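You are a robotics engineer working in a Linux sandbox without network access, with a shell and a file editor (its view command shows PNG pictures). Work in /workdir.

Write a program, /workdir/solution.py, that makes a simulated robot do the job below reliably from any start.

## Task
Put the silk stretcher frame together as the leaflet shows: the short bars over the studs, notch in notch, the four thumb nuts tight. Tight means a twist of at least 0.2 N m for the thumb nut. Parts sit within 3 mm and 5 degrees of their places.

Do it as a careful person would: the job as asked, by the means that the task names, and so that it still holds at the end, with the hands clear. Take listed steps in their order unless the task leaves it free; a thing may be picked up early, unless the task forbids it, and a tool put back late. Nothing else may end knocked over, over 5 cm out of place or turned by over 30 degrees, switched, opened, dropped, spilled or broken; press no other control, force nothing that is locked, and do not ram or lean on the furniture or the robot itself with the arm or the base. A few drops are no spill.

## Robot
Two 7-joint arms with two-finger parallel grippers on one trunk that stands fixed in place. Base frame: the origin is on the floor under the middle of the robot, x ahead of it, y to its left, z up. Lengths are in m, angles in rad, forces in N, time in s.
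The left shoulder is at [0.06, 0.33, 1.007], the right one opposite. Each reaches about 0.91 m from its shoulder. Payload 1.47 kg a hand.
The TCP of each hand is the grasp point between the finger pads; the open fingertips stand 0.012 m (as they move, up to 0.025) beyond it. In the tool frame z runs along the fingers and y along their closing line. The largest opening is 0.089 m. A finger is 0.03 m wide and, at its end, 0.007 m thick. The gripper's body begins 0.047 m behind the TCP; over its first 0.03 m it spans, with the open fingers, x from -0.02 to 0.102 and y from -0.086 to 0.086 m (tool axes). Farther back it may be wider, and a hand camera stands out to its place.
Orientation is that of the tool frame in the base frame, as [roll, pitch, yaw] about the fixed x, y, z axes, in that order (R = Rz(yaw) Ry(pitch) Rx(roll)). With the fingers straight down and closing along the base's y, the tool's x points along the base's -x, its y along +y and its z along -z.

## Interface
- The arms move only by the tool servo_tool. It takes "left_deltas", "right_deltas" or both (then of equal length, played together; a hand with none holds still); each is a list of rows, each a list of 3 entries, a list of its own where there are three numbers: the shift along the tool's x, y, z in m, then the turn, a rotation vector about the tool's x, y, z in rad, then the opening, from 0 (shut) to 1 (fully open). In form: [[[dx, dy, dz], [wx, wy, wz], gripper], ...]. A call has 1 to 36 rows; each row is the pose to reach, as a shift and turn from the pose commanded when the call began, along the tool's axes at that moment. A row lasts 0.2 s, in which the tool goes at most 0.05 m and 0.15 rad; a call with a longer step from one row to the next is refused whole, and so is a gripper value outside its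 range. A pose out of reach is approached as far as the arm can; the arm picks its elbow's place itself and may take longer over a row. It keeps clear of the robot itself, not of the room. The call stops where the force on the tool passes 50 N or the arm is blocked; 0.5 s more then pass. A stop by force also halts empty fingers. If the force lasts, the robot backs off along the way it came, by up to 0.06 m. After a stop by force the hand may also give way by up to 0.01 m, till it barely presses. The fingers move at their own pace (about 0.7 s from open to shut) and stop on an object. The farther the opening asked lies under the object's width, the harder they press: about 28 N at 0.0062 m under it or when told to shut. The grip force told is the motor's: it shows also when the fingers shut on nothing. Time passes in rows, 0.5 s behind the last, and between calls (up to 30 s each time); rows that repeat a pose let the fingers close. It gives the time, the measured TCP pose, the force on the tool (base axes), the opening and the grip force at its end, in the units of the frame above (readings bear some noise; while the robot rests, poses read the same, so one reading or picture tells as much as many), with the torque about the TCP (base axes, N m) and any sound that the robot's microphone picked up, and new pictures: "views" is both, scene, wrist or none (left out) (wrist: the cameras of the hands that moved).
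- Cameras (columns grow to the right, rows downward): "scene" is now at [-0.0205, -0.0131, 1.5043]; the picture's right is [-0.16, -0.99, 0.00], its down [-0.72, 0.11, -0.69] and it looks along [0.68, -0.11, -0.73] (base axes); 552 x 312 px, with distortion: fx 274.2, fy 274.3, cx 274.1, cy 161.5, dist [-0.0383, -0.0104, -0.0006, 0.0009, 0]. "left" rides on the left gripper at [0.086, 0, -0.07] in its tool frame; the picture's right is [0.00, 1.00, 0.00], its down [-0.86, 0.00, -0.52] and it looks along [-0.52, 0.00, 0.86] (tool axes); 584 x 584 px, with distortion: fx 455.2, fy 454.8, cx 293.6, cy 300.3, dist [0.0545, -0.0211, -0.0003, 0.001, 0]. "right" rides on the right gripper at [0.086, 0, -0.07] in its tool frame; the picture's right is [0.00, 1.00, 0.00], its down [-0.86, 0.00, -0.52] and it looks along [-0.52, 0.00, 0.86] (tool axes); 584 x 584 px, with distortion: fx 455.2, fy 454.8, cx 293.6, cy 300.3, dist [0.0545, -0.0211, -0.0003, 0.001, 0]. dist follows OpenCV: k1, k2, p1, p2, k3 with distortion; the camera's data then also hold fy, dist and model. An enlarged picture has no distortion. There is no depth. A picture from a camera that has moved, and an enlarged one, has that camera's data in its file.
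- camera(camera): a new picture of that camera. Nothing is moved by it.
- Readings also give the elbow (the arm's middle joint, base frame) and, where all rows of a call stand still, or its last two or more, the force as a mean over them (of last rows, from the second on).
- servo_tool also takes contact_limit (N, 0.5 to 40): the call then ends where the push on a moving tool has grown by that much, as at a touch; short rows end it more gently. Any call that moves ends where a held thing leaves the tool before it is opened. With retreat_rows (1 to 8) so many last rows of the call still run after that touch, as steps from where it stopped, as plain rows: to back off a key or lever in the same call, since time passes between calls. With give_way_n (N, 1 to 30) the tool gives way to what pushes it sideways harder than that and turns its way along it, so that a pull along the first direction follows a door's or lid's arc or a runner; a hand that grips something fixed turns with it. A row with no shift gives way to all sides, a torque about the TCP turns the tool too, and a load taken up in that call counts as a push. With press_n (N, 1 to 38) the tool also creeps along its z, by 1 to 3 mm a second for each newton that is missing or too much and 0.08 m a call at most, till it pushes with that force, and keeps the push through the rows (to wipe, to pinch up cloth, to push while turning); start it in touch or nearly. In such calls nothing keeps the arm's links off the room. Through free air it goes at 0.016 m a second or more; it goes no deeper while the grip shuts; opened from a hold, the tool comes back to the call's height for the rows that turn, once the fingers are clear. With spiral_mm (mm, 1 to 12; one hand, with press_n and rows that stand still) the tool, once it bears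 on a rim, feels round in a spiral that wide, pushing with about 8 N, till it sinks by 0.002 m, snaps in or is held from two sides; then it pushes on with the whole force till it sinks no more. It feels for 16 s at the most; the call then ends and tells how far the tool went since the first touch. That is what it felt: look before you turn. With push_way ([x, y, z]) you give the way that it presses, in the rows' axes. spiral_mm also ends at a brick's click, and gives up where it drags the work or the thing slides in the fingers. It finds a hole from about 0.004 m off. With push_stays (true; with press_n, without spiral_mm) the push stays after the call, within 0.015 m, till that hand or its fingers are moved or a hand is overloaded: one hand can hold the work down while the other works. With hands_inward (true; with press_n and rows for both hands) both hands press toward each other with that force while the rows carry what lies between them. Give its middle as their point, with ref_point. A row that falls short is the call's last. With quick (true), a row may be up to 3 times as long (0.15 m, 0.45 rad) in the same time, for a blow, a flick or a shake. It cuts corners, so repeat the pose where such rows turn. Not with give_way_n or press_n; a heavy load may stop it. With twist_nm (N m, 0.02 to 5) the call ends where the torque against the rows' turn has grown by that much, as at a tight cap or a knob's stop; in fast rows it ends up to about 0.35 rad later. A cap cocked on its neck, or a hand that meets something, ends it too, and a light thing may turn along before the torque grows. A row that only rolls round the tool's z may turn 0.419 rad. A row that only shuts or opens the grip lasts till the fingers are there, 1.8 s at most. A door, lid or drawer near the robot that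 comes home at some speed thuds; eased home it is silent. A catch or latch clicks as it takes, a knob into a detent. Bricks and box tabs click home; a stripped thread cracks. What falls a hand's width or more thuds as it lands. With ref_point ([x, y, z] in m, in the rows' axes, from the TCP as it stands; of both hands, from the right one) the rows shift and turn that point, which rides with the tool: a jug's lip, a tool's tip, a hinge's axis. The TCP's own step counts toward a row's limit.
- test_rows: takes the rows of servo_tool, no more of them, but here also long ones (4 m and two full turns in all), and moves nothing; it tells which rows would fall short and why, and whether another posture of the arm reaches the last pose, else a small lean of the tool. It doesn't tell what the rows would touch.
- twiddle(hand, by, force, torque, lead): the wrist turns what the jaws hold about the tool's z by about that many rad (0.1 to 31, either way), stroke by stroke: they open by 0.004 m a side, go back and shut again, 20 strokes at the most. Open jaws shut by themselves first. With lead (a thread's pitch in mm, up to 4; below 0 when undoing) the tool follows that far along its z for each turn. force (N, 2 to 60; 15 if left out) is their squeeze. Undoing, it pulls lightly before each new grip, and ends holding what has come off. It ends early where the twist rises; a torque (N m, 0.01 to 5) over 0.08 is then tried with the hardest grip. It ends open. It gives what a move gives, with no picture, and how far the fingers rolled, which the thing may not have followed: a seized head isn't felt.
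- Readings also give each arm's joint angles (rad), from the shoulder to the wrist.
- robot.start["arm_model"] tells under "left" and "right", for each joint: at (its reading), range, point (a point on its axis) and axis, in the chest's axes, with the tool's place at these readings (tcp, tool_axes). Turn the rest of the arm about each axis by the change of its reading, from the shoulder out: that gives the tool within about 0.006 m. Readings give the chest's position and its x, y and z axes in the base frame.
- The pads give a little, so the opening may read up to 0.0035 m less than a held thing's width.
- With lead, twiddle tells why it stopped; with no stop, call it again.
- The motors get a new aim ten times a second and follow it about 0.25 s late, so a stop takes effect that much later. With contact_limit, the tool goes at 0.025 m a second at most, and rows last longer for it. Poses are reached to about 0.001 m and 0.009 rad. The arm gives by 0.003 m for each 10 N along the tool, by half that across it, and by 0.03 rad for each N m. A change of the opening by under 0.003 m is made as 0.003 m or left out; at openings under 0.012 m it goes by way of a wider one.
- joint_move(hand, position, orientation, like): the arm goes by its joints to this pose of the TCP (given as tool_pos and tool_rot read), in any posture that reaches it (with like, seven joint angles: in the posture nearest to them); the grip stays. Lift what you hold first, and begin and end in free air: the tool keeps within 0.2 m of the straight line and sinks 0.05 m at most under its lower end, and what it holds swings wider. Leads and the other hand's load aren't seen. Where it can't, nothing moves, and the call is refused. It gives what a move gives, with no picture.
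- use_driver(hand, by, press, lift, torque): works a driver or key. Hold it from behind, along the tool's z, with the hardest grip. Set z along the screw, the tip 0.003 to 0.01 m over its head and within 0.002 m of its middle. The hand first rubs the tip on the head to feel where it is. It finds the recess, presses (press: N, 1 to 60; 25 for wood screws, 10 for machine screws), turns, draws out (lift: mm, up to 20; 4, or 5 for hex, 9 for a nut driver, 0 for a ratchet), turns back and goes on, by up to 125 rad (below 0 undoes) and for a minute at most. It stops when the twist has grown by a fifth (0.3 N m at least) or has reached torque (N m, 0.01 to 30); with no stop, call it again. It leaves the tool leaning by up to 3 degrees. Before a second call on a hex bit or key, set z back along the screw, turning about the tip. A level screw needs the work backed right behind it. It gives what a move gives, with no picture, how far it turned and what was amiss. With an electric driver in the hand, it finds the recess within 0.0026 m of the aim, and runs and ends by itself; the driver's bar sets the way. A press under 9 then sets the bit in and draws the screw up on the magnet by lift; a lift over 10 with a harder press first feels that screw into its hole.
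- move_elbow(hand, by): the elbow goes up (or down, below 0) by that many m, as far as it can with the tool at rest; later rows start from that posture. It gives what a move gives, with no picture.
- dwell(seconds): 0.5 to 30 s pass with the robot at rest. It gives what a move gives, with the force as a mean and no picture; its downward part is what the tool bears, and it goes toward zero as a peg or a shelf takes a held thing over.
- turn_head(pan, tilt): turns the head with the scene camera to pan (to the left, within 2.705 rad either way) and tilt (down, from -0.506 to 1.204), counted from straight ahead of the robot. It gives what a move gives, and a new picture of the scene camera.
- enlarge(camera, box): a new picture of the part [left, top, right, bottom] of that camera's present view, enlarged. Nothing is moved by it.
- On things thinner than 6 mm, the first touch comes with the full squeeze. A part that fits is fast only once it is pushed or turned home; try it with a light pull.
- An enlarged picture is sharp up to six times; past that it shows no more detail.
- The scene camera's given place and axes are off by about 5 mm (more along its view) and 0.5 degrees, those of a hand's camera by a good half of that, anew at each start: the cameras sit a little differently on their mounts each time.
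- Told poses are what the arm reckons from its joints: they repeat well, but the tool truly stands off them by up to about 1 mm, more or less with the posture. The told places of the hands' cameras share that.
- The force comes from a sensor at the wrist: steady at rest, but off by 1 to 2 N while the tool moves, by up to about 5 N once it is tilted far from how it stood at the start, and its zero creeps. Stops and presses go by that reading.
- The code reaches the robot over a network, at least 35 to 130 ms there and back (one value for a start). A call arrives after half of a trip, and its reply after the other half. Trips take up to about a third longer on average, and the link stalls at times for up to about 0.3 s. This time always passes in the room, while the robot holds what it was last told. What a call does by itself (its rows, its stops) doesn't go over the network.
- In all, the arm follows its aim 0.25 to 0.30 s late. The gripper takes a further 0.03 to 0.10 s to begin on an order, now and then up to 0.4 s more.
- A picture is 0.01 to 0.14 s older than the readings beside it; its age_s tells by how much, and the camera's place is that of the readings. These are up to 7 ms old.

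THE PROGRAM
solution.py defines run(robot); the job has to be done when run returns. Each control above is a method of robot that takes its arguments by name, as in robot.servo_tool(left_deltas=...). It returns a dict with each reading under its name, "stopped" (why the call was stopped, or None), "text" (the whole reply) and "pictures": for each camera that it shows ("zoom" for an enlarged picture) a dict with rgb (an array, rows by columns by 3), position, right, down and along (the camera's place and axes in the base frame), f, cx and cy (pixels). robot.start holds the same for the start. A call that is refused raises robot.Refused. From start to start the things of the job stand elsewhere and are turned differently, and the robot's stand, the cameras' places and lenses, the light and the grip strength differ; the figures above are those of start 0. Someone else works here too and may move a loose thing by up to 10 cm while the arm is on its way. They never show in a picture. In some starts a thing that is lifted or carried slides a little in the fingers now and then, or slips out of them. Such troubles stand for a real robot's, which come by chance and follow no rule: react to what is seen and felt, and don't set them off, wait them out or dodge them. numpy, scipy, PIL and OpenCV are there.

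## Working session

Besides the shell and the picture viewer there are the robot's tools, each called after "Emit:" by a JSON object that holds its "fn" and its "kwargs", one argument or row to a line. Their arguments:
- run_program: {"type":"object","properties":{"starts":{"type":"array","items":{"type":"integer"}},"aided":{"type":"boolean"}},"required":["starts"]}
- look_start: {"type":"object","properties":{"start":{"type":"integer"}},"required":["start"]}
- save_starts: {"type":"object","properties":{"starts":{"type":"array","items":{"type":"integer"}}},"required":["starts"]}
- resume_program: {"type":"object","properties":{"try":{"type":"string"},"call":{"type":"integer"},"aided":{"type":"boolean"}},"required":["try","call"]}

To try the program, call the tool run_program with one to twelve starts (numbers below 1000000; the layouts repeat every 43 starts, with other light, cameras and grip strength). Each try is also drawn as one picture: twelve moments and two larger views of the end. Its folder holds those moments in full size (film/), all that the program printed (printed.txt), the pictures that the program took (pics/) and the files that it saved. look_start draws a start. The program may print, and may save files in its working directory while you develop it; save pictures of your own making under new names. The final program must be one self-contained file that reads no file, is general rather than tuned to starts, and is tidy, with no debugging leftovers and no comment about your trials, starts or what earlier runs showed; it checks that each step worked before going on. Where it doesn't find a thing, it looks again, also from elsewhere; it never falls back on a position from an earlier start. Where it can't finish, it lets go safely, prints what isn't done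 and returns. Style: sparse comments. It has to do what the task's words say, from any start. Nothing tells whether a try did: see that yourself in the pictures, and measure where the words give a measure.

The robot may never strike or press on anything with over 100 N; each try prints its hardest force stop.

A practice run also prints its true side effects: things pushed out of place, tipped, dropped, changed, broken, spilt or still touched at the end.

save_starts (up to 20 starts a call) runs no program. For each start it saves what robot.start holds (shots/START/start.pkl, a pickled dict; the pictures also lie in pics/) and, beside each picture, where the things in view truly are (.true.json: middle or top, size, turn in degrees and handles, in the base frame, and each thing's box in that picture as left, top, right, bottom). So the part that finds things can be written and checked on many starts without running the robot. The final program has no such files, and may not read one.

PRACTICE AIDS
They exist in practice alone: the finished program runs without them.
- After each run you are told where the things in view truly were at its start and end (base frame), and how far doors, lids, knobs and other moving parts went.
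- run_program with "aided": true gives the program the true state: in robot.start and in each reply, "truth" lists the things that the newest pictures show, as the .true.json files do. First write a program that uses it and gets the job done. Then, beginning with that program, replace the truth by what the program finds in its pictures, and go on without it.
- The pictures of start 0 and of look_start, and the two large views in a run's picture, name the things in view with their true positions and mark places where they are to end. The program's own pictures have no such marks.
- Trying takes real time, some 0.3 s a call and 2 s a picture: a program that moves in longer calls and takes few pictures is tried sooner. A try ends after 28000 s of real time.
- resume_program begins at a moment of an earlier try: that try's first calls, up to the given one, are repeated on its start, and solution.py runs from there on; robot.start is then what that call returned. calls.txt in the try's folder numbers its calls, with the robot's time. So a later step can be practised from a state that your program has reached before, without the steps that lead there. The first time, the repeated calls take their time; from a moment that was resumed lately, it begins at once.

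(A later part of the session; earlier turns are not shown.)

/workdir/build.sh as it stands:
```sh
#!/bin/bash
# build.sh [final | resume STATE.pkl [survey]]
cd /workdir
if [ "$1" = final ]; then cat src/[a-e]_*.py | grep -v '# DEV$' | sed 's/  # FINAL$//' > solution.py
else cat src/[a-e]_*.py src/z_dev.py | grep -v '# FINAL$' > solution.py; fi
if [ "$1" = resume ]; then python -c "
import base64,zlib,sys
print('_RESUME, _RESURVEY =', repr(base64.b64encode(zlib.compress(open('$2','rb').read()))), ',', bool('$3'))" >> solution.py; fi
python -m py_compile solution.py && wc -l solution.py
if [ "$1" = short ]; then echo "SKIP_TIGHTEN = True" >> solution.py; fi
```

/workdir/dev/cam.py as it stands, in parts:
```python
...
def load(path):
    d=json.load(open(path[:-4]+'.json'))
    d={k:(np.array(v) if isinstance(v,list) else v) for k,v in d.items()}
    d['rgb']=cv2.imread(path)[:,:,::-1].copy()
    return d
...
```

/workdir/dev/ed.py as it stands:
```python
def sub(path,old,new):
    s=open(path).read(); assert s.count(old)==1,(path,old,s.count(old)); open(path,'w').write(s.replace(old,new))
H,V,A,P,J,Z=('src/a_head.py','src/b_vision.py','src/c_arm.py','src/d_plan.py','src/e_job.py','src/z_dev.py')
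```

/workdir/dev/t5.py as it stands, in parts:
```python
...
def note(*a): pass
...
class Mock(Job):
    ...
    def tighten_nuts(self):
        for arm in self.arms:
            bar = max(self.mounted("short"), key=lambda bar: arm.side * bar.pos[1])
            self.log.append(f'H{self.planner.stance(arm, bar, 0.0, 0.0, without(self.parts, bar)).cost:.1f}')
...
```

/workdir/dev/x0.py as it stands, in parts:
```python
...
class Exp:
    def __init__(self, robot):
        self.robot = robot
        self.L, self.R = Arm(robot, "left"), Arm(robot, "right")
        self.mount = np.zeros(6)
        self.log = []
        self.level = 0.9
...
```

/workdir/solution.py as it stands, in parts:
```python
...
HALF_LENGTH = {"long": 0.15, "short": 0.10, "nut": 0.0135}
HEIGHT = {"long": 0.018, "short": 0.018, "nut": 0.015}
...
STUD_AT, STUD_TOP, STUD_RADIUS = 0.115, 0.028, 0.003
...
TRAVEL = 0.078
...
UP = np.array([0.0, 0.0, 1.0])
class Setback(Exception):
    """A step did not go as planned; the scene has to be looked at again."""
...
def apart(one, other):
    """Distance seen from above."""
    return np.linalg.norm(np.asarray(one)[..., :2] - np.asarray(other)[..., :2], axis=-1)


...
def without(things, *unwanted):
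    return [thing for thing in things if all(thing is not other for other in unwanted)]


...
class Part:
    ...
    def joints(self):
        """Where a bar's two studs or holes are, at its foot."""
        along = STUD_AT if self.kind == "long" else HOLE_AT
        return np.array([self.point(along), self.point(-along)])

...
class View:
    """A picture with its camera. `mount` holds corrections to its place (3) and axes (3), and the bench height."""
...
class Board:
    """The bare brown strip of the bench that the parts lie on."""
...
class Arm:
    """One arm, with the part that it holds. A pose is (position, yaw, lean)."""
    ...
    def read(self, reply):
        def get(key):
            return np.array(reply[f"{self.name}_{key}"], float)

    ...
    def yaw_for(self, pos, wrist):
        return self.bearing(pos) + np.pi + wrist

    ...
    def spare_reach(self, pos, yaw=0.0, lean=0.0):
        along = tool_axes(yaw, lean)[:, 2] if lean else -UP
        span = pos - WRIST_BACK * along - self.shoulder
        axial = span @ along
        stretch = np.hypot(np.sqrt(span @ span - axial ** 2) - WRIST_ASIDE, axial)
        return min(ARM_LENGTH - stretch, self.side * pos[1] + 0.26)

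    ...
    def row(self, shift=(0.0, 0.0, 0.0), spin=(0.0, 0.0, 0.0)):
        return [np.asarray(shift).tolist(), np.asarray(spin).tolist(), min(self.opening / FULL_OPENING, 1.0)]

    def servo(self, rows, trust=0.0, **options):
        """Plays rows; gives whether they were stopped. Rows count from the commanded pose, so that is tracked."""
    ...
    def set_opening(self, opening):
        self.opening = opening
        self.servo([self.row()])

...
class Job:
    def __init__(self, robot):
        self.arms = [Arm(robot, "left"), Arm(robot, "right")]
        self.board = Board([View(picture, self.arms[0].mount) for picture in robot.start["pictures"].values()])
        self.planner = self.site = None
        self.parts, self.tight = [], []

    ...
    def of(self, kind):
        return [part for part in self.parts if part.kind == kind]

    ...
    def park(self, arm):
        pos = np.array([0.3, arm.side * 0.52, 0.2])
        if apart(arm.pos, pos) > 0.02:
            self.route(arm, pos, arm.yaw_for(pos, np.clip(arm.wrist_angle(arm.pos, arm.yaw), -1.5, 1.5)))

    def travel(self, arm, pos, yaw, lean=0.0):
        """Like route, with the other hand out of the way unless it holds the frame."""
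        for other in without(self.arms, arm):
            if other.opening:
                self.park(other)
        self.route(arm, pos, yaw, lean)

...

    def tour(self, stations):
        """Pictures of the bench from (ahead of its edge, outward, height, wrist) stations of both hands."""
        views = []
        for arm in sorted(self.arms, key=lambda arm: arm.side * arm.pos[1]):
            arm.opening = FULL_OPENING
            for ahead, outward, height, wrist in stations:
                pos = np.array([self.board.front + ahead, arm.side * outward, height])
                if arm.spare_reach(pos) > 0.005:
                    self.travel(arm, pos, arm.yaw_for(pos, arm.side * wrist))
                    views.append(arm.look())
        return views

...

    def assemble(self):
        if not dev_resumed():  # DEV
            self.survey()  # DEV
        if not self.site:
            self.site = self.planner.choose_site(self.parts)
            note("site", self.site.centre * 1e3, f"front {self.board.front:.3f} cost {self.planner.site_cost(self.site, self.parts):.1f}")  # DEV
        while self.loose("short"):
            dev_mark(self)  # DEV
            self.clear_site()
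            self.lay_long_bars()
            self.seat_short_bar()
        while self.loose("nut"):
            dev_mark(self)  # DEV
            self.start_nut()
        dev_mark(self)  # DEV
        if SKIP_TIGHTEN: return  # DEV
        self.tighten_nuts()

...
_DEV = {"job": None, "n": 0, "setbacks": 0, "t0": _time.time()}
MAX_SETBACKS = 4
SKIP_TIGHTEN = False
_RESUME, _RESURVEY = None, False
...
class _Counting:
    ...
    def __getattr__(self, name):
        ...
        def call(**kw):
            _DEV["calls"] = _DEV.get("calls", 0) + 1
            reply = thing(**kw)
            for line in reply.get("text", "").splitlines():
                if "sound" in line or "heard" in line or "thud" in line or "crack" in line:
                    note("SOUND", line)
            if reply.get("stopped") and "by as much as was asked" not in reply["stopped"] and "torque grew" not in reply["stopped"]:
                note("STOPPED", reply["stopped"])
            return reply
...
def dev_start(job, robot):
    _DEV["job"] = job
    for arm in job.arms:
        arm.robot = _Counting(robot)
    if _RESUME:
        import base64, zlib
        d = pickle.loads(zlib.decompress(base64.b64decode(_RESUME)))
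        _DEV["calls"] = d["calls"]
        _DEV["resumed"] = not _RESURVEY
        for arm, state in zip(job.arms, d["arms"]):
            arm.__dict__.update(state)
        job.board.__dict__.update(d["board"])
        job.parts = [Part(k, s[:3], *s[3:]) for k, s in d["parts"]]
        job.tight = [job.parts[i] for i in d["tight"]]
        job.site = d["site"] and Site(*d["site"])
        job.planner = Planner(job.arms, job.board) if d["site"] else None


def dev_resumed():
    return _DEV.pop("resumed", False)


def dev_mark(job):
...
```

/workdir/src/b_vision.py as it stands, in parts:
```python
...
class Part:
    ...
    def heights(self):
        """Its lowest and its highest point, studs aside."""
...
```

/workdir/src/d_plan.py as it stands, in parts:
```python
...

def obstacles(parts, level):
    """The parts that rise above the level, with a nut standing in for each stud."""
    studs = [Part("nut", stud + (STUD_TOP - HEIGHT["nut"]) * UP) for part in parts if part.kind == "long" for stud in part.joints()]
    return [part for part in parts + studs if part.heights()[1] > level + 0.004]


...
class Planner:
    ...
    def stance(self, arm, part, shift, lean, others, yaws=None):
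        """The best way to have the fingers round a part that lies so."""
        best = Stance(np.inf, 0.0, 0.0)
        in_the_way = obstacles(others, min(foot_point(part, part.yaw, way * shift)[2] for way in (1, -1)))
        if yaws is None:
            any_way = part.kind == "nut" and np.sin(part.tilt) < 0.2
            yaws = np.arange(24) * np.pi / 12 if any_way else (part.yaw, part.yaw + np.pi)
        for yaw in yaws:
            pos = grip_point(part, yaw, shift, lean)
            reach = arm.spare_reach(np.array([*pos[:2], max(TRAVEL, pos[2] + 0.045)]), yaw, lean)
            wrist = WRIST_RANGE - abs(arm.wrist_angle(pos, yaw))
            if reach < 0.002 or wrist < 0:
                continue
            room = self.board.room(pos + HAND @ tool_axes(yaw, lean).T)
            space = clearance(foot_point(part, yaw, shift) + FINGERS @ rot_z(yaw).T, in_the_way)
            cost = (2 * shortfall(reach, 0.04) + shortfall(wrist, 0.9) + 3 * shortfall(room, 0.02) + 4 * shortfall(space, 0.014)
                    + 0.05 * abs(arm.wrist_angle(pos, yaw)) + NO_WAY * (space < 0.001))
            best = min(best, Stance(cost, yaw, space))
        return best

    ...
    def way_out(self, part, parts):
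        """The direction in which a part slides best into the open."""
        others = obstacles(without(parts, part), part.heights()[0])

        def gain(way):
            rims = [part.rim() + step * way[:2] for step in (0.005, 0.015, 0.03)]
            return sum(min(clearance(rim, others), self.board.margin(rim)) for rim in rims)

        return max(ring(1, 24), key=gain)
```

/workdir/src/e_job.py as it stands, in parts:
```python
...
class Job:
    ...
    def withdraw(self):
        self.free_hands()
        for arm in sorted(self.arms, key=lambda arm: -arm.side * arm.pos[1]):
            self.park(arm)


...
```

```bash
cd /workdir && python - <<'EOF'
exec(open('dev/ed.py').read())
sub(Z,"MAX_SETBACKS = 4\n","MAX_SETBACKS = 14\nFAULTS = {}\n")
sub(Z,'''            for line in reply.get("text"''','''            for thing in reply.get("truth") or ():
                _DEV.setdefault("truth", {})[thing["name"][0], tuple(np.round(thing["centre"], 3))] = thing
            for line in reply.get("text"''')
sub(Z,'''def dev_resumed():''','''def dev_truth(job):
    truth = _DEV.pop("truth", {})
    if truth:
        note("truth", *[f"{t['name'][0]}{np.round((np.array(t['centre']) - [0, 0, 0.9]) * 1e3).astype(int).tolist()}y{t['yaw']:.0f}t{t['tilt']}"
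                        for t in sorted(truth.values(), key=lambda t: t["name"]) if "bar" in t["name"] or "nut" in t["name"]])


_carry = Job.carry


def _faulty_carry(self, arm, target, yaw, aside=0.0):
    """Test only: lets the part fall over another one."""
    rng = _DEV.setdefault("rng", np.random.default_rng(int(abs(arm.pos[0]) * 1e6)))
    kind = arm.load.kind
    if FAULTS.get(kind, 0) > 0 and rng.random() < 0.6:
        others = [p for p in without(self.parts, arm.load) if arm.spare_reach(p.pos + TRAVEL * UP) > 0.04 and (kind != "nut" or p.kind != "nut")]
        if others:
            FAULTS[kind] -= 1
            other = others[rng.integers(len(others))]
            point = other.point(rng.uniform(-1, 1) * HALF_LENGTH[other.kind] * 0.9, rng.uniform(-0.022, 0.022))
            point[0] = np.clip(point[0], self.board.front + 0.06, self.board.front + 0.2)
            if arm.spare_reach(point + TRAVEL * UP) < 0.01:
                point = other.pos
            self.travel(arm, [*point[:2], TRAVEL], arm.yaw_for(point, rng.uniform(-1.6, 1.6)))
            note("FAULT", kind, arm.load.state * 1e3)
            arm.load, arm.opening = None, 0.06
            arm.servo([arm.row()] * 3)
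            arm.set_opening(0.0)
            raise Setback(f"injected drop of a {kind} {FAULTS[kind]}")
    return _carry(self, arm, target, yaw, aside)


Job.carry = _faulty_carry


def dev_resumed():''')
sub(Z,'''        job.tight = [job.parts[i] for i in d["tight"]]
''','''        job.tight = [job.parts[i] for i in d["tight"]]
        for arm in job.arms:
            arm.read(robot.start)
''')
EOF
./build.sh resume runs/020_start33/state_194.pkl survey && echo "SKIP_TIGHTEN = True" >> solution.py && python -m pyflakes solution.py 2>/dev/null | cut -c1-200 | head; python dev/t5.py 2>&1 | tail -8; sed -n '188,197p' runs/020_start33/calls.txt
```

```text
1781 solution.py
Traceback (most recent call last):
  File "/workdir/dev/t5.py", line 60, in <module>
    job.assemble(); res=''
    ~~~~~~~~~~~~^^
  File "<string>", line 1575, in assemble
NameError: name 'dev_resumed' is not defined
188 332.6 s servo_tool
189 332.7 s camera
190 334.4 s servo_tool
191 336.1 s servo_tool
192 337.1 s servo_tool
193 338.1 s servo_tool
194 339.1 s servo_tool
195 340.7 s servo_tool
196 345.7 s servo_tool
197 345.8 s camera
```

Emit:
{"fn": "resume_program", "kwargs": {
  "try": "020_start33",
  "call": 194,
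  "aided": true
}}

```text
start 33: the program crashed; ended at 339 s after 0 calls; force stops 0; side effects: none; picture: runs/021_start33/film.png
truly, at the start (base frame, m): long frame bar middle [0.67, -0.197, 0.914], turned -88.0 degrees; long frame bar middle [0.607, -0.181, 0.914], turned 88.0 degrees; short frame bar middle [0.544, 0.162, 0.909], turned -91.0 degrees; short frame bar middle [0.506, -0.276, 0.909], turned -121.0 degrees; thumb nut middle [0.545, -0.007, 0.907], turned 86.0 degrees; thumb nut middle [0.566, -0.409, 0.907], turned 0.0 degrees; thumb nut middle [0.549, -0.133, 0.907], turned 157.0 degrees; thumb nut middle [0.692, -0.433, 0.907], turned -152.0 degrees
truly, at the end (base frame, m): 
  return _methods._mean(a, axis=axis, dtype=dtype,
  ret = ret.dtype.type(ret / rcount)
Traceback (most recent call last):
  File "solution.py", line 1632, in run
    job = Job(robot)
  File "solution.py", line 1073, in __init__
    self.board = Board([View(picture, self.arms[0].mount) for picture in robot.start["pictures"].values()])
                 ~~~~~^^^^^^^^^^^^^^^^^^^^^^^^^^^^^^^^^^^^^^^^^^^^^^^^^^^^^^^^^^^^^^^^^^^^^^^^^^^^^^^^^^^^^
  File "solution.py", line 472, in __init__
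    raise Setback("the bench is not in view")
<run_path>.Setback: the bench is not in view
```

```bash
cd /workdir && cat dev/t5.py; cut -c1-330 runs/021*/notes.txt | grep -v " pic "
```

```text
import sys,pickle,time,json,re,glob
exec(''.join(open(f).read() for f in sorted(glob.glob('src/[a-e]_*.py'))))
np.set_printoptions(precision=2,suppress=True,linewidth=200)
def note(*a): pass
KIND={'long frame bar':'long','short frame bar':'short','thumb nut':'nut'}
def layout(s):
    things={}
    for f in glob.glob(f'shots/{s}/pics/*.true.json'):
        for t in json.load(open(f))['things']: things[(t['name'],tuple(t['centre']))]=t
    return list(things.values())
class R: pass
class Mock(Job):
    def survey(self): pass
    def take(self,plan):
        self.log.append(f"{plan.arm.name[0].upper()}{plan.part.kind[0]}{'*' if plan.lean else ''}{plan.cost:.0f}")
        self.plan=plan
        plan.part.state[:]=plan.target.state
    def carry(self,*a): pass
    def put_down(self,*a): pass
    def slide_to(self,*a): pass
    def let_go(self,*a): pass
    def inspect(self,*a): pass
    def set_aside(self,*a,**k):
        self.log.append('~'); Job.set_aside(self,*a,**k)
    def seat_short_bar(self):
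        seats = [self.seat_near(end.pos) for end in self.site.ends]
        seats = [seat for seat in seats if all(apart(seat.pos, bar.pos) > 0.05 for bar in self.mounted("short"))]
        self.take(self.plan_delivery(self.loose("short"), seats))
    def start_nut(self):
        free = [stud for stud in self.studs() if all(apart(stud, nut.pos) > 0.01 for nut in self.mounted("nut"))]
        self.take(self.plan_delivery(self.loose("nut"), [Part("nut", stud + THREAD_START * UP) for stud in free]))
    def tighten_nuts(self):
        for arm in self.arms:
            bar = max(self.mounted("short"), key=lambda bar: arm.side * bar.pos[1])
            self.log.append(f'H{self.planner.stance(arm, bar, 0.0, 0.0, without(self.parts, bar)).cost:.1f}')
def fake_board(job,things):
    b=job.board
    xe=min((0.285,0.31,0.335,0.36,0.385,0.41,0.435),key=lambda x:abs(x-b.front))
    leaf=[t for t in things if 'leaflet' in t['name']]
    P=Grid.points
    b.front=xe
    return b
for s in map(int,sys.argv[1:]) if sys.argv[1:] else range(43):
    r=R(); r.start=pickle.load(open(f'shots/{s}/start.pkl','rb'))
    job=Mock(r); job.log=[]
    things=layout(s)
    job.parts=[Part(KIND[t['name']],[*t['centre'][:2],0],np.radians(t['yaw'])) for t in things if t['name'] in KIND]
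    if len(job.parts)!=8: print(s,'parts',len(job.parts)); continue
    # idealised board
    b=job.board; xe=b.front; P=Grid.points
    mask=(P[...,0]>xe)&(P[...,0]<xe+0.33)&(P[...,1]>-0.6)&(P[...,1]<0.55)
    behind=(P[...,0]>xe+0.31)&(P[...,1]>-0.5)
    for p in job.parts:
        mask|=p.distance(P)<0.02; behind&=p.distance(P)>0.02
    b.inside,b.free=Grid.depth(mask),-Grid.depth(behind)
    job.planner=Planner(job.arms,b)
    t0=time.time()
    try:
        job.site=job.planner.choose_site(job.parts); t1=time.time()
        job.assemble(); res=''
    except Setback as e: res='FAIL '+str(e); t1=t0
    print(s,f'xe {xe:.3f}',job.site and job.site.centre[:2],f'{t1-t0:.1f}s {time.time()-t1:.1f}s',' '.join(job.log),res,flush=True)cut: 'runs/021*/notes.txt': No such file or directory
```

```bash
cd /workdir && python - <<'EOF'
exec(open('dev/ed.py').read())
sub(J,'''        self.arms = [Arm(robot, "left"), Arm(robot, "right")]
        self.board = Board([View(picture, self.arms[0].mount) for picture in robot.start["pictures"].values()])
        self.planner = self.site = self.handled = None
''','''        self.robot = robot
        self.arms = [Arm(robot, "left"), Arm(robot, "right")]
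        self.board = self.planner = self.site = self.handled = None
''')
sub(J,'''    def tour(self, stations):''','''    def find_bench(self):
        """Maps the bench roughly from the first pictures, or else from a new one."""
        def mapped(reply):
            return Board([View(picture, self.arms[0].mount) for picture in reply["pictures"].values()])

        try:
            self.board = mapped(self.robot.start)
        except Setback:
            self.board = mapped(self.robot.turn_head(pan=0.0, tilt=0.9))

    def tour(self, stations):''')
sub(J,'''    def assemble(self):
''','''    def assemble(self):
        if not self.board:
            self.find_bench()
''')
sub(J,'''        for arm in sorted(self.arms, key=lambda arm: -arm.side * arm.pos[1]):
            self.park(arm)
''','''        for arm in sorted(self.arms, key=lambda arm: -arm.side * arm.pos[1]) if self.board else ():
            self.park(arm)
''')
sub(Z,'''        job.board.__dict__.update(d["board"])
''','''        job.board = Board.__new__(Board)
        job.board.__dict__.update(d["board"])
''')
sub('dev/t5.py',"def note(*a): pass\n","def note(*a): pass\ndef dev_resumed(): return True\ndef dev_mark(j): pass\nSKIP_TIGHTEN=False\n")
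sub('dev/t5.py',"job=Mock(r); job.log=[]","job=Mock(r); job.log=[]; job.find_bench()")
sub('dev/t5.py',"    def tighten_nuts(self):\n","    def tighten_nuts(self):\n        self.tight=self.of('nut')\n")
EOF
./build.sh resume runs/020_start33/state_194.pkl survey && echo "SKIP_TIGHTEN = True" >> solution.py; (python dev/t5.py > dev/t5.out 2>&1 &) ; sleep 1
```

```text
1794 solution.py
```

Emit:
{"fn": "resume_program", "kwargs": {
  "try": "020_start33",
  "call": 194,
  "aided": true
}}

```text
start 33: the program crashed; ended at 339 s after 0 calls; force stops 0; side effects: none; picture: runs/022_start33/film.png
truly, at the start (base frame, m): long frame bar middle [0.67, -0.197, 0.914], turned -88.0 degrees; long frame bar middle [0.607, -0.181, 0.914], turned 88.0 degrees; short frame bar middle [0.544, 0.162, 0.909], turned -91.0 degrees; short frame bar middle [0.506, -0.276, 0.909], turned -121.0 degrees; thumb nut middle [0.545, -0.007, 0.907], turned 86.0 degrees; thumb nut middle [0.566, -0.409, 0.907], turned 0.0 degrees; thumb nut middle [0.549, -0.133, 0.907], turned 157.0 degrees; thumb nut middle [0.692, -0.433, 0.907], turned -152.0 degrees
truly, at the end (base frame, m): 
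  return _methods._mean(a, axis=axis, dtype=dtype,
  ret = ret.dtype.type(ret / rcount)
Traceback (most recent call last):
  File "solution.py", line 1652, in run
    job.assemble()
    ~~~~~~~~~~~~^^
  File "solution.py", line 1588, in assemble
    self.survey()  # DEV
    ~~~~~~~~~~~^^
  File "solution.py", line 1177, in survey
    views += self.tour(stations)
             ~~~~~~~~~^^^^^^^^^^
  File "solution.py", line 1169, in tour
    self.travel(arm, pos, arm.yaw_for(pos, arm.side * wrist))
    ~~~~~~~~~~~^^^^^^^^^^^^^^^^^^^^^^^^^^^^^^^^^^^^^^^^^^^^^^
  File "solution.py", line 1148, in travel
    self.route(arm, pos, yaw, lean)
    ~~~~~~~~~~^^^^^^^^^^^^^^^^^^^^^
  File "solution.py", line 1127, in route
    arm.rise_to(TRAVEL)
    ~~~~~~~~~~~^^^^^^^^
  File "solution.py", line 810, in rise_to
    self.go((np.array([*self.pos[:2], height]), self.yaw, self.lean), step=0.015)
    ~~~~~~~^^^^^^^^^^^^^^^^^^^^^^^^^^^^^^^^^^^^^^^^^^^^^^^^^^^^^^^^^^^^^^^^^^^^^^
  File "solution.py", line 787, in go
    if self.follow(poses, step) or np.linalg.norm(self.pos - poses[-1][0]) > 0.008:
       ~~~~~~~~~~~^^^^^^^^^^^^^
  File "solution.py", line 782, in follow
    if self.servo(rows, 0.0 if options or path else 0.3, **options):
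       ~~~~~~~~~~^^^^^^^^^^^^^^^^^^^^^^^^^^^^^^^^^^^^^^^^^^^^^^^^^^
  File "solution.py", line 752, in servo
    reply = self.robot.servo_tool(**{f"{self.name}_deltas": rows}, views="none", **options)
  File "solution.py", line 1708, in call
    reply = thing(**kw)
            ^^^^^
UnboundLocalError: cannot access local variable 'thing' where it is not associated with a value
```

```bash
cd /workdir && cut -c1-400 runs/022*/notes.txt | grep -v " pic "; cat dev/t5.out | cut -c1-150
```

```text
0 xe 0.376 [0.51 0.03] 0.0s 4.8s ~ Ls1 Rl0 Rl0 Rs0 Ls0 ~ Rn1 ~ Rn1 ~ Rn1 ~ Rn1 FAIL a thumb nut cannot be brought to its place
1 xe 0.424 [ 0.55 -0.07] 0.0s 6.3s ~ Rn1 ~ Ln1 Rl0 Rl3 Rs0 Ls0 ~ Ln0 ~ Ln0 ~ Ln0 ~ Ln0 FAIL a thumb nut cannot be brought to its place
2 xe 0.284 [ 0.41 -0.12] 0.0s 5.8s ~ Rn1 ~ Rs1 Rl0 Rl1 Rs0 Ls0 ~ Rn1 ~ Rn1 ~ Rn1 ~ Rn1 FAIL a thumb nut cannot be brought to its place
3 xe 0.422 [0.53 0.  ] 0.0s 4.2s ~ Rn1 ~ Ls1 Rl0 Rl0 Ls0 Rs0 ~ Rn1 ~ Rn1 ~ Rn1 ~ Rn1 FAIL a thumb nut cannot be brought to its place
4 xe 0.286 [ 0.42 -0.14] 0.0s 4.9s Rl0 Rl0 Rs0 Ls2 ~ Rn1 ~ Rn1 ~ Rn1 ~ Rn1 FAIL a thumb nut cannot be brought to its placecut: 'runs/022*/notes.txt': No such file or directory
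```

```bash
cd /workdir && pkill -f dev/t5.py; python - <<'EOF'
exec(open('dev/ed.py').read())
sub(Z,'''            for thing in reply.get("truth") or ():
                _DEV.setdefault("truth", {})[thing["name"][0], tuple(np.round(thing["centre"], 3))] = thing
''','''            truth = reply.get("truth") or ()
            for item in truth.get("things", ()) if isinstance(truth, dict) else truth:
                if "centre" in item:
                    _DEV.setdefault("truth", {})[item["name"][0], tuple(np.round(item["centre"], 3))] = item
''')
sub(P,'''def obstacles(parts, level):
    """The parts that rise above the level, with a nut standing in for each stud."""
    studs = [Part("nut", stud + (STUD_TOP - HEIGHT["nut"]) * UP) for part in parts if part.kind == "long" for stud in part.joints()]
    return [part for part in parts + studs if part.heights()[1] > level + 0.004]
''','''def obstacles(part, others, level):
    """Those of the others that rise above the level, with a nut standing in for each stud that is not the part's own."""
    studs = [Part("nut", stud + (STUD_TOP - HEIGHT["nut"]) * UP) for bar in others if bar.kind == "long" for stud in bar.joints()
             if apart(stud, part.pos) > 0.006]
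    return [other for other in others + studs if other.heights()[1] > level + 0.004]
''')
sub(P,"obstacles(others, min(foot","obstacles(part, others, min(foot")
sub(P,"obstacles(without(parts, part), part.heights()[0])","obstacles(part, without(parts, part), part.heights()[0])")
EOF
./build.sh resume runs/020_start33/state_194.pkl survey && echo "SKIP_TIGHTEN = True" >> solution.py; (python dev/t5.py > dev/t5.out 2>&1 &) ; sleep 1
```

```text
1797 solution.py
```

Emit:
{"fn": "resume_program", "kwargs": {
  "try": "020_start33",
  "call": 194,
  "aided": true
}}

```text
start 33: the program ran to its end; ended at 578 s after 132 calls; force stops 0; side effects: none; picture: runs/023_start33/film.png
truly, at the start (base frame, m): long frame bar middle [0.67, -0.197, 0.914], turned -88.0 degrees; long frame bar middle [0.607, -0.181, 0.914], turned 88.0 degrees; short frame bar middle [0.544, 0.162, 0.909], turned -91.0 degrees; short frame bar middle [0.506, -0.276, 0.909], turned -121.0 degrees; thumb nut middle [0.545, -0.007, 0.907], turned 86.0 degrees; thumb nut middle [0.566, -0.409, 0.907], turned 0.0 degrees; thumb nut middle [0.549, -0.133, 0.907], turned 157.0 degrees; thumb nut middle [0.692, -0.433, 0.907], turned -152.0 degrees
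truly, at the end (base frame, m): long frame bar middle [0.503, -0.002, 0.914], turned -91.0 degrees; long frame bar middle [0.634, 0.001, 0.914], turned 89.0 degrees; short frame bar middle [0.57, 0.115, 0.909], turned 1.0 degrees; short frame bar middle [0.567, -0.115, 0.909], turned -179.0 degrees; thumb nut middle [0.635, 0.116, 0.931], turned 6.0 degrees; thumb nut middle [0.502, -0.117, 0.931], turned 52.0 degrees; thumb nut middle [0.633, -0.114, 0.931], turned 80.0 degrees; thumb nut middle [0.505, 0.113, 0.931], turned -153.0 degrees
  return _methods._mean(a, axis=axis, dtype=dtype,
  ret = ret.dtype.type(ret / rcount)
Setback: the thumb nut slipped out of the fingers.
Not done. Left are thumb nuts to tighten: 4.
```

```bash
cd /workdir && cut -c1-400 runs/023*/notes.txt | grep -v " pic "; cat dev/t5.out | cut -c1-150
```

```text
 374.2 c210 made out [  523.54  -347.89    15.43     0.   -3147.34    -2.46] 3.1353377212947273 0.9682539682539681
 374.2 c210 survey 4 8 n[634, -113, 24, 5003, 0, 0] s[569, -114, 0, 3150, 0, 0] n[473, -196, 0, 3406, 0, 0] s[568, 115, 0, 3156, 0, 0] n[693, -433, 0, -67, 0, 0] l[633, 1, 0, 4714, 0, 0] l[504, -1, 0, 4717, 0, 0] n[524, -348, 15, -2737, -3142, 0]
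 374.2 c210 mark
 374.2 c210 mark
 374.2 c210 take right nut [ 692.96 -432.56    0.  ] -> [503.46 114.49  23.5 ] cost 0.0 shift 0 lean 0.0 space 0.161
 374.2 c210 twisted right [ 0.5  -0.38  0.11] [ 0.9  -0.19 -0.95  2.03 -0.17  1.23 -2.37]
 383.0 c212 untwisted right [ 0.48 -0.43  0.22] [-0.16 -0.15 -0.07  1.77 -0.01  1.52  0.29]
 385.6 c214 expect nut [-1.16  0.12  0.    0.    0.    0.  ] 1.00/1.00
 390.8 c217 closed right nut w 25.2 27.7 [-0.26 -0.31 -0.12] [-0.17  0.63  0.01  1.26 -0.    1.25  0.36]
 390.8 c218 expect nut [ 0.56 -0.64  0.    0.    0.    0.  ] 0.84/1.00
 400.7 c223 expect nut [  0.82  -0.79  -0.37   0.   -18.59   0.  ] 0.91/1.00
 400.7 c223 expect nut [ 0.39 -0.3   0.    0.    0.    0.  ] 0.88/1.00
 400.7 c223 expect long [0.14 0.15 0.   1.01 0.   0.  ] 1.00/1.00/-/1.00/-/0.79
 405.4 c226 feel nut [0. 0.] [0.47 0.51 0.19] [-0.2, 0.1, 0.0]
 410.2 c230 expect nut [ 0.59 -1.65  0.    0.    0.    0.  ] 1.00/1.00
 410.2 c230 mark
 410.2 c230 take left nut [ 473.48 -195.6     0.  ] -> [632.62 116.29  23.5 ] cost 0.9 shift 0 lean 0.0 space 0.021
 419.4 c233 expect nut [-1.24 -0.04  0.    0.    0.    0.  ] 1.00/1.00
 424.3 c236 closed left nut w 25.2 28.1 [-0.02 -0.09  1.45] [ 0.68  0.8   0.41  1.04 -0.3   1.36  0.25]
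 424.3 c237 expect nut [-0.11 -0.39  0.    0.    0.    0.  ] 0.86/1.00
 430.4 c240 expect nut [ -0.56  -1.6   -4.02   0.   -19.05   0.  ] 0.91/1.00
 430.4 c240 SLID
 430.4 c240 expect long [ 0.45 -0.22  0.   -1.86  0.    0.  ] 1.00/-/-/1.00/-/0.42
 434.8 c243 feel nut [0. 0.] [-0.01 -0.09  2.1 ] [-0.3, -0.6, -1.9]
 435.8 c245 expect nut [-0.4  -1.34 -1.58  0.   28.94  0.  ] 0.93/1.00
 435.8 c245 SLID
 439.0 c247 feel nut [1.3 0. ] [ 1.72 -0.34  0.75] [-0.2, -0.1, 0.0]
 444.0 c251 expect nut [-0.94 -0.38  0.    0.    0.    0.  ] 0.71/1.00
 444.0 c251 mark
 444.0 c251 take right nut [ 523.6  -347.87   15.  ] -> [ 548.   -354.76   16.16] cost 3.1 shift -0.004 lean -0.2 space 0.173
 453.4 c254 expect nut [ 0.26 -0.27  0.    0.    0.    0.  ] 1.00/0.85
 458.6 c257 closed right nut w 26.5 27.8 [-0.19  0.01 -0.11] [ 0.76  0.3  -0.89  1.87  0.21  1.29 -0.2 ]
 470.1 c261 put -0.8
 478.2 c267 made out [  548.77  -358.13    12.07  4712.39 -1585.19    -2.29] 1.5851875965755007 0.9472517730496454
 478.2 c267 take right nut [ 548.77 -358.13   13.2 ] -> [ 548.   -360.71    0.57] cost 3.9 shift -0.004 lean -0.35 space 0.179
 484.8 c269 expect nut [-0.75  1.26  0.    0.    0.    0.  ] 0.95/1.00
 490.1 c272 closed right nut w 24.8 28.2 [0.17 0.37 0.01] [ 0.71  0.15 -0.61  2.02 -0.3   1.05 -1.3 ]
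 493.0 c275 STOPPED stopped in row 9 (right hand): the held thing left the tool; the commanded pose is now the measured one
 495.4 c275 SETBACK the thumb nut slipped out of the fingers
 498.2 c277 mark
 527.8 c291 made out [ 548.17 -392.06   -0.15    0.    -11.39   -1.41] 0.011474143474463324 1.0
 527.8 c291 survey 4 8 n[634, -114, 24, 5003, 0, 0] s[569, -115, 0, 3163, 0, 0] n[634, 116, 24, 4278, 0, 0] s[570, 114, 0, 3159, 0, 0] n[505, 113, 24, 5427, 0, 0] l[634, 1, 0, 4711, 0, 0] l[505, -2, 0, 4704, 0, 0] n[548, -392, 0, -123, 0, 0]
 527.8 c291 truth l[504, -2, 14]y-91t0 l[634, 1, 14]y90t0 s[570, 115, 9]y1t0 s[568, -115, 9]y-179t0 t[635, 116, 31]y6t0 t[523, -348, 8]y168t180 t[633, -114, 31]y80t0 t[523, -348, 56]y168t180 t[547, -370, 55]y-102t168 t[548, -347, 47]y-134t103 t[547, -348, 14]y-154t102 t[547, -350, 12]y180t90 t[548, -350, 12]y180t90 t[548, -350, 61]y179t90 t[548, -384, 57]y141t70 t[547, -392, 7]y116t0 t[505, 113, 3
 527.8 c291 mark
 527.8 c291 mark
 527.8 c291 take right nut [ 548.06 -392.05    0.  ] -> [ 504.21 -116.69   23.5 ] cost 0.0 shift 0 lean 0.0 space 0.217
 536.3 c293 expect nut [-0.29  0.35  0.    0.    0.    0.  ] 1.00/1.00
 541.0 c296 closed right nut w 24.8 28.5 [-0.02 -0.34 -0.32] [ 0.53  0.14 -0.69  2.02  0.11  1.02 -0.21]
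 541.0 c297 expect nut [ 0.07 -0.28  0.    0.    0.    0.  ] 0.81/1.00
 547.2 c300 expect nut [  0.68  -1.65  -4.11   0.   -13.55   0.  ] 0.71/1.00
 547.2 c300 SLID
 547.2 c300 expect long [-0.07  0.24  0.    0.05  0.    0.  ] 1.00/1.00/1.00/-/0.95/-
 551.6 c303 feel nut [0. 0.] [0.61 0.22 2.73] [-0.2, 0.4, -0.6]
 552.6 c305 expect nut [  0.36  -1.5   -1.32   0.   -18.72   0.  ] 0.73/1.00
 552.6 c305 expect nut [-0.24 -0.02  0.    0.    0.    0.  ] 0.72/1.00
 555.4 c307 feel nut [1.3 0. ] [ 1.25 -0.12  3.44] [-0.8, 0.4, -0.1]
 556.4 c309 expect nut [  0.55  -1.08  -1.04   0.   -12.04   0.  ] 0.77/1.00
 556.4 c309 expect nut [0.09 0.08 0.   0.   0.   0.  ] 0.74/1.00
 559.2 c311 feel nut [0.65 1.13] [0.82 0.87 3.63] [-0.6, 0.3, -0.4]
 560.2 c313 expect nut [  0.51  -1.29  -1.01   0.   -14.82   0.  ] 0.74/1.00
 560.2 c313 expect nut [ 0.06 -0.16  0.    0.    0.    0.  ] 0.72/1.00
 563.0 c315 feel nut [-0.65  1.13] [0.09 1.05 3.33] [-0.1, -0.2, 0.0]
 564.0 c317 expect nut [  0.42  -0.92  -1.05   0.   -12.39   0.  ] 0.77/1.00
 564.0 c317 expect nut [-0.03  0.24  0.    0.    0.    0.  ] 0.76/1.00
 567.0 c319 feel nut [-1.3  0. ] [-1.45  0.12  0.73] [0.5, 0.3, 0.3]
 571.8 c323 expect nut [ 0.49 -0.32  0.    0.    0.    0.  ] 1.00/1.00
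 571.8 c323 mark
0 xe 0.376 [0.51 0.03] 0.3s 1.0s ~ Ls1 Rl0 Rl0 Rs0 Ls0 Rn0 Rn0 Ln0 Rn0 H0.0 H0.0 
1 xe 0.424 [ 0.55 -0.07] 0.2s 1.9s ~ Rn1 ~ Ln1 Rl0 Rl3 Rs0 Ls0 Rn0 Ln0 Rn0 Ln0 H0.0 H0.0 
2 xe 0.284 [ 0.41 -0.12] 0.3s 1.5s ~ Rn1 ~ Rs1 Rl0 Rl1 Rs0 Ls0 Rn0 Ln0 Ln0 Rn9 H0.0 H0.0 
3 xe 0.422 [0.53 0.  ] 0.2s 1.2s ~ Rn1 ~ Ls1 Rl0 Rl0 Ls0 Rs0 Rn0 Rn0 Rn0 Ln5 H0.0 H0.0 
4 xe 0.286 [ 0.42 -0.14] 0.3s 0.8s Rl0 Rl0 Rs0 Ls2 Rn0 Rn0 Ln0 Ln1 H0.0 H0.0 
5 xe 0.332 [ 0.46 -0.18] 0.3s 0.7s Rl0 Rl0 Rs0 Ls0 Rn0 Rn0 Ln0 Ln0 H0.0 H0.0 
6 xe 0.288 [0.42 0.17] 0.3s 1.0s ~ Ls1 Rl0 Ll2 Ls0 Rs0 Rn0 Ln0 Ln0 Rn0 H0.0 H0.0 
7 xe 0.380 [0.49 0.03] 0.3s 0.6s Ll0 Rs0 Ls0 Ln0 Rn0 Rn0 Ln0 H0.0 H0.0 
8 xe 0.334 [ 0.46 -0.2 ] 0.3s 1.2s ~ Rn1 Rl0 Rl0 Rs0 Ls0 Rn0 Rn0 Ln0 Rn0 H0.0 H0.0 
9 xe 0.288 [0.42 0.15] 0.3s 1.1s ~ Ls1 Rl0 Rl0 Rs0 Ls0 Rn0 Rn0 Ln0 Ln0 H0.0 H0.0 
10 xe 0.288 [ 0.42 -0.12] 0.3s 1.3s ~ Rn0 Rl0 Rl0 Rs0 Ls0 Rn0 Ln0 Ln0 Rn13 H0.0 H0.0 
11 xe 0.380 [ 0.5  -0.17] 0.3s 1.5s ~ Rn0 ~ Rs1 Rl0 Rl0 Rs0 Ls0 Rn0 Rn0 Ln0 Ln0 H0.0 H0.0 
12 xe 0.286 [0.42 0.23] 0.3s 1.2s ~ Ls0 Ll0 Rl0 Rs0 Ls0 Rn0 Rn0 Ln0 Ln0 H0.0 H0.0 
13 parts 7
14 xe 0.332 [ 0.46 -0.13] 0.3s 1.0s ~ Rs1 Rl0 Rl0 Rs0 Ls0 Rn0 Rn0 Ln0 Ln0 H0.0 H0.0 
15 xe 0.422 [ 0.55 -0.04] 0.2s 0.8s ~ Rs1 Rl0 Rl2 Rs0 Ls0 Rn0 Ln1 Rn0 Ln3 H0.0 H0.0 
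16 xe 0.338 [0.47 0.  ] 0.3s 1.6s ~ Ln0 ~ Ls2 Rl0 Rl2 Rs0 Ls0 Rn0 Ln1 Ln0 Rn0 H0.0 H0.0 
17 parts 7
18 xe 0.420 [ 0.55 -0.02] 0.2s 0.9s ~ Ls1 Rl0 Rl0 Rs0 Ls0 Rn0 Ln0 Ln0 Rn0 H0.0 H0.0 
19 xe 0.424 [ 0.55 -0.07] 0.2s 1.9s ~ Rn0 ~ Rn1 Rl0 Rl6 Rs0 Ls0 Rn0 Ln0 Ln0 Rn1 H0.0 H0.0 
20 xe 0.280 [ 0.41 -0.05] 0.4s 2.0s ~ Rn0 ~ Rn1 Rl0 Rl0 Rs0 Ls0 Rn0 Rn0 Ln0 Ln0 H0.0 H0.0 
21 xe 0.378 [ 0.51 -0.05] 0.3s 0.9s ~ Rs1 Rl0 Rl0 Rs0 Ls0 Rn0 Rn0 Ln0 Ln3 H0.0 H0.0 
22 xe 0.326 [0.46 0.16] 0.3s 1.3s ~ Ln0 Rl0 Rl2 Rs0 Ls1 Rn0 Rn0 Ln0 Ln0 H0.0 H0.0 
23 xe 0.334 [ 0.46 -0.12] 0.3s 1.2s ~ Rn1 Rl0 Rl1 Rs0 Ls0 Rn0 Ln1 Ln1 Rn10 H0.0 H0.0 
24 parts 7
25 xe 0.334 [0.45 0.18] 0.3s 1.1s ~ Ls1 Rl0 Ll0 Ls0 Rs0 Ln1 Rn0 Ln0 Rn0 H0.0 H0.0 
26 xe 0.332 [ 0.46 -0.08] 0.3s 1.1s ~ Rs1 Ll0 Rl3 Rs0 Ls2 Rn0 Rn0 Ln0 Ln0 H0.0 H0.0 
27 xe 0.424 [ 0.55 -0.08] 0.2s 0.7s ~ Ls1 Rl0 Rl9 Rs0 Ls0 Rn0 Rn1 Ln0 Ln1 H0.0 H0.0 
28 xe 0.426 [0.56 0.03] 0.2s 2.1s ~ Rn1 ~ Ls1 Rl0 Rl6 Ls0 Rs0 Rn0 Rn0 Rn0 ~ Rn0 Ln1 H0.0 H0.0 
29 xe 0.330 [ 0.46 -0.02] 0.3s 1.0s ~ Rs1 Rl0 Rl0 Ls0 Rs0 Rn0 Ln0 Ln1 Rn1 H0.0 H0.0 
30 xe 0.292 [ 0.42 -0.23] 0.4s 1.0s ~ Rs1 Rl0 Ll0 Rs0 Ls0 Rn0 Rn0 Ln0 Rn2 H0.0 H0.0 
31 xe 0.384 [ 0.51 -0.05] 0.3s 1.0s ~ Rs1 Rl0 Rl1 Rs0 Rs0 Rn0 Ln0 Ln0 Rn2 H0.0 H0.0 
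32 xe 0.284 [0.41 0.  ] 0.4s 1.5s ~ Rn1 ~ Ls1 Rl0 Rl0 Ls0 Rs0 Rn0 Rn0 Ln0 Rn0 H0.0 H0.0 
33 xe 0.420 [0.54 0.06] 0.2s 1.5s ~ Rn0 ~ Ls1 Rl0 Rl1 Ls0 Rs0 Rn0 Ln1 Rn0 Rn2 H0.0 H0.0 
34 xe 0.380 [ 0.49 -0.12] 0.3s 0.9s Rl0 Rl0 Rs0 Rs1 Ln0 Rn1 Ln0 ~ Rn*14 Rn0 H0.0 H0.0 
35 xe 0.330 [ 0.46 -0.21] 0.4s 1.9s ~ Rn0 ~ Rn1 Rl0 Rl4 Rs0 Rs0 Rn0 Rn0 Ln0 Ln0 H0.0 H0.0 
36 xe 0.420 [0.53 0.11] 0.2s 1.0s ~ Ls1 Rl0 Ll1 Ls0 Rs0 Ln0 Ln0 Rn0 Ln3 H0.0 H0.0 
37 xe 0.336 [ 0.47 -0.17] 0.3s 0.7s Rl0 Rl0 Rs0 Ls0 Rn0 Rn0 Ln0 Ln0 H0.0 H0.0 
38 xe 0.426 [ 0.56 -0.05] 0.2s 1.8s ~ Ln0 ~ Rn1 Rl0 Rl0 Rs0 Ls0 Rn0 Ln0 Rn0 Ln0 H0.0 H0.0 
39 xe 0.382 [ 0.51 -0.1 ] 0.3s 1.2s ~ Ln0 Rl0 Rl0 Rs0 Ls9 Rn0 Rn0 Ln0 Ln0 H0.0 H0.0 
40 xe 0.426 [ 0.55 -0.12] 0.2s 1.0s ~ Rs1 Rl0 Rl1 Rs0 Ls0 Rn0 Rn0 Ln0 Ln2 H0.0 H0.0 
41 xe 0.288 [0.42 0.15] 0.4s 1.7s ~ Ln1 ~ Ls1 Rl0 Rl4 Ls0 Rs0 Ln0 Rn0 Rn0 Ln0 H0.0 H0.0 
42 xe 0.426 [ 0.56 -0.06] 0.3s 2.0s ~ Ln1 ~ Ls1 ~ Rs1 Rl0 Rl0 Rs0 Ls0 Rn0 Rn0 Ln0 Rn0 H0.0 H0.0 
```

```bash
cd /workdir && for f in runs/0{19,20,23}*/notes.txt; do grep -H -B1 -A4 SLID $f | grep -E "expect (short|nut)|feel|SLID|put|expect long \[.*[0-9]\] " | sed 's/runs.//; s/.notes.txt//' | cut -c1-150; done; echo; grep -h -A1 " pic " runs/0{19,20,23}*/notes.txt | grep "expect nut" | awk -F'[][]' '{split($2,a," "); if (a[5]!="0.") print $2, $3}' | head -60
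```

```text
019_start0- 246.7 c138 expect nut [ -1.57   1.63  -1.7    0.   -19.22] 0.94/1.00
019_start0: 246.7 c138 SLID
019_start0- 253.9 c141 expect nut [ 0.3   0.35 -0.15  0.   10.38] 0.87/1.00
019_start0- 253.9 c141 expect nut [0.3  0.36 0.   0.   0.  ] 0.87/1.00
019_start0- 271.8 c154 expect nut [ -2.25   0.55  -1.7    0.   -23.01] 0.83/1.00
019_start0: 271.8 c154 SLID
019_start0- 278.5 c157 expect nut [-0.1   0.33  0.37  0.   16.74] 0.86/1.00
019_start0- 278.5 c157 expect nut [ 0.11 -0.23  0.    0.    0.  ] 0.86/1.00
019_start0- 310.0 c177 expect nut [ -0.19   1.63  -0.66   0.   -34.32] 0.85/1.00
019_start0: 310.0 c177 SLID
019_start0- 316.2 c180 expect nut [0.3  0.43 0.31 0.   5.85] 0.85/1.00
019_start0- 316.2 c180 expect nut [0.15 0.09 0.   0.   0.  ] 0.88/1.00
020_start2- 196.6 c116 expect short [ -0.06   0.08   0.18  -0.18 -10.66] 1.00/0.97/-/-/1.00/1.00
020_start2: 196.6 c116 SLID
020_start2- 200.0 c118 feel short [1.3 0. ] [ 1.24  0.28 14.78] [0.1, 0.0, 0.5]
020_start2- 201.0 c120 expect short [ 0.06 -0.23 -0.    1.41  1.71] 1.00/0.97/-/-/1.00/0.95
020_start2- 201.0 c120 expect short [ 0.05 -0.23  0.    1.43  0.  ] 1.00/0.97/-/-/1.00/1.00
020_start2- 205.6 c124 expect short [ -0.15   0.25   0.16  -0.74 -12.9 ] 0.97/0.97/-/-/1.00/0.90
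020_start2: 205.6 c124 SLID
020_start2- 208.8 c126 feel short [-0.65  1.13] [-0.31  1.18 14.82] [0.2, 0.1, 1.1]
020_start2- 209.9 c128 expect short [ 0.01 -0.05  0.19  0.27 -3.17] 1.00/0.97/-/-/0.89/0.90
020_start2- 209.9 c128 expect short [-0.04 -0.06  0.    0.44  0.  ] 1.00/0.97/-/-/0.95/0.90
020_start2- 248.2 c164 expect short [ -0.15   0.01   0.88  -0.24 -25.48] 1.00/0.97/-/-/0.36/0.90
020_start2: 248.2 c164 SLID
020_start2- 251.2 c166 feel short [ 1.62 -2.03] [ 2.85 -2.23 19.08] [-0.1, 0.1, 0.0]
020_start2- 260.4 c171 put -0.1
020_start27-  83.9 c44 expect short [ -0.08   0.17   2.37   1.05 -26.64] 0.69/0.74/-/-/-/1.00
020_start27:  83.9 c44 SLID
020_start27-  88.5 c46 put 2.4
020_start33- 293.8 c162 expect short [-0.18  0.08 -3.98  1.17  5.65] 1.00/1.00/-/-/0.90/1.00
020_start33: 293.8 c162 SLID
020_start33- 298.6 c164 feel short [1.3 0. ] [ 1.41  0.01 -0.25] [-1.6, -0.4, 4.7]
020_start33- 301.6 c167 expect short [-0.    0.03  0.33 -0.1   5.82] 1.00/1.00/-/-/-/-
020_start34- 361.3 c198 expect nut [ -0.65   0.08  -1.81   0.   -22.28] 0.92/0.80
020_start34: 361.3 c198 SLID
020_start34- 366.8 c200 put -1.2
020_start34- 371.9 c205 expect nut [ 0.4  -0.27  0.    0.    0.  ] 1.00/1.00
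023_start33- 430.4 c240 expect nut [ -0.56  -1.6   -4.02   0.   -19.05   0.  ] 0.91/1.00
023_start33: 430.4 c240 SLID
023_start33- 434.8 c243 feel nut [0. 0.] [-0.01 -0.09  2.1 ] [-0.3, -0.6, -1.9]
023_start33- 435.8 c245 expect nut [-0.4  -1.34 -1.58  0.   28.94  0.  ] 0.93/1.00
023_start33: 435.8 c245 SLID
023_start33- 439.0 c247 feel nut [1.3 0. ] [ 1.72 -0.34  0.75] [-0.2, -0.1, 0.0]
023_start33- 444.0 c251 expect nut [-0.94 -0.38  0.    0.    0.    0.  ] 0.71/1.00
023_start33- 547.2 c300 expect nut [  0.68  -1.65  -4.11   0.   -13.55   0.  ] 0.71/1.00
023_start33: 547.2 c300 SLID
023_start33- 551.6 c303 feel nut [0. 0.] [0.61 0.22 2.73] [-0.2, 0.4, -0.6]
023_start33- 552.6 c305 expect nut [  0.36  -1.5   -1.32   0.   -18.72   0.  ] 0.73/1.00

 -1.57   1.63  -1.7    0.   -19.22  0.94/1.00
 0.3   0.35 -0.15  0.   10.38  0.87/1.00
 -2.25   0.55  -1.7    0.   -23.01  0.83/1.00
-0.1   0.33  0.37  0.   16.74  0.86/1.00
-0.16  0.45  0.23  0.   13.91  0.85/1.00
 -0.19   1.63  -0.66   0.   -34.32  0.85/1.00
0.3  0.43 0.31 0.   5.85  0.85/1.00
0.13 0.44 0.46 0.   6.6   0.85/1.00
0.19 0.62 0.5  0.   7.62  0.85/1.00
0.34 0.54 0.55 0.   7.2   0.85/1.00
0.22 0.6  0.63 0.   7.9   0.87/1.00
 -0.24  -1.07  -0.58   0.   -20.89  0.96/1.00
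  1.13  -0.47  -0.71   0.   -17.84  1.00/1.00
 -0.44  -0.54  -0.05   0.   -12.3   1.00/1.00
 0.1   0.28  0.13  0.   -1.17  0.94/1.00
  0.04   0.3    0.17   0.   -10.82  0.98/1.00
 0.19  0.03 -0.07  0.   -7.57  0.92/1.00
  0.07   0.31   0.08   0.   -11.39  0.88/1.00
  0.07   0.27   0.3    0.   -14.35  1.00/1.00
 0.73  0.37  0.1   0.   -9.53  1.00/1.00
  0.15  -0.03   0.04   0.   -10.29  1.00/1.00
-0.36 -0.76 -0.43  0.   -4.17  0.85/1.00
  0.14  -0.99  -0.83   0.   -15.83  0.72/1.00
  0.36  -1.23  -1.11   0.   -17.72  0.73/1.00
 -0.95  -0.57  -1.1    0.   -15.9   0.88/1.00
 -0.68  -1.17  -1.16   0.   -26.5   0.88/1.00
 0.    0.42 -0.36  0.   -0.94  0.90/1.00
 -1.35  -0.19  -0.8    0.   -25.62  0.87/1.00
 -0.99   0.03  -0.72   0.   -18.84  0.88/1.00
  0.58  -1.3   -1.03   0.   -24.74  0.71/1.00
-0.24  0.55  0.43  0.    0.59  1.00/1.00
-0.31  0.15  0.46  0.   -9.93  1.00/1.00
-0.25 -0.55 -0.58  0.   -9.7   1.00/1.00
 -1.3   -0.86  -1.49   0.   -25.22  0.88/1.00
  0.04  -0.95  -0.76   0.   -13.07  0.88/1.00
 0.13  0.35  0.55  0.   -3.91  0.88/1.00
 0.23  0.16  0.32  0.   -2.28  0.98/1.00
-0.24 -0.23 -0.48  0.   -9.15  1.00/1.00
  0.06  -0.41  -0.42   0.   -13.47  0.90/1.00
  0.6   -0.6   -0.26   0.   -17.42  1.00/1.00
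-0.2   0.01 -0.21  0.   -2.99  0.94/1.00
 -0.81  -0.16  -0.62   0.   -20.71  1.00/1.00
 -0.73  -0.05  -0.3    0.   -15.48  1.00/1.00
 0.15 -0.59  0.07  0.   -3.91  0.85/1.00
  0.44  -2.14  -2.05   0.   -10.92  0.82/1.00
 -0.48  -0.71  -0.33   0.   -16.13  1.00/1.00
  0.46  -1.91  -2.02   0.   -12.15  0.76/1.00
 -0.65   0.08  -1.81   0.   -22.28  0.92/0.80
  1.21  -1.96  -1.86   0.   -19.44  0.89/1.00
  0.82  -0.79  -0.37   0.   -18.59   0.    0.91/1.00
 -0.56  -1.6   -4.02   0.   -19.05   0.    0.91/1.00
-0.4  -1.34 -1.58  0.   28.94  0.    0.93/1.00
  0.68  -1.65  -4.11   0.   -13.55   0.    0.71/1.00
  0.36  -1.5   -1.32   0.   -18.72   0.    0.73/1.00
  0.55  -1.08  -1.04   0.   -12.04   0.    0.77/1.00
  0.51  -1.29  -1.01   0.   -14.82   0.    0.74/1.00
  0.42  -0.92  -1.05   0.   -12.39   0.    0.77/1.00
```

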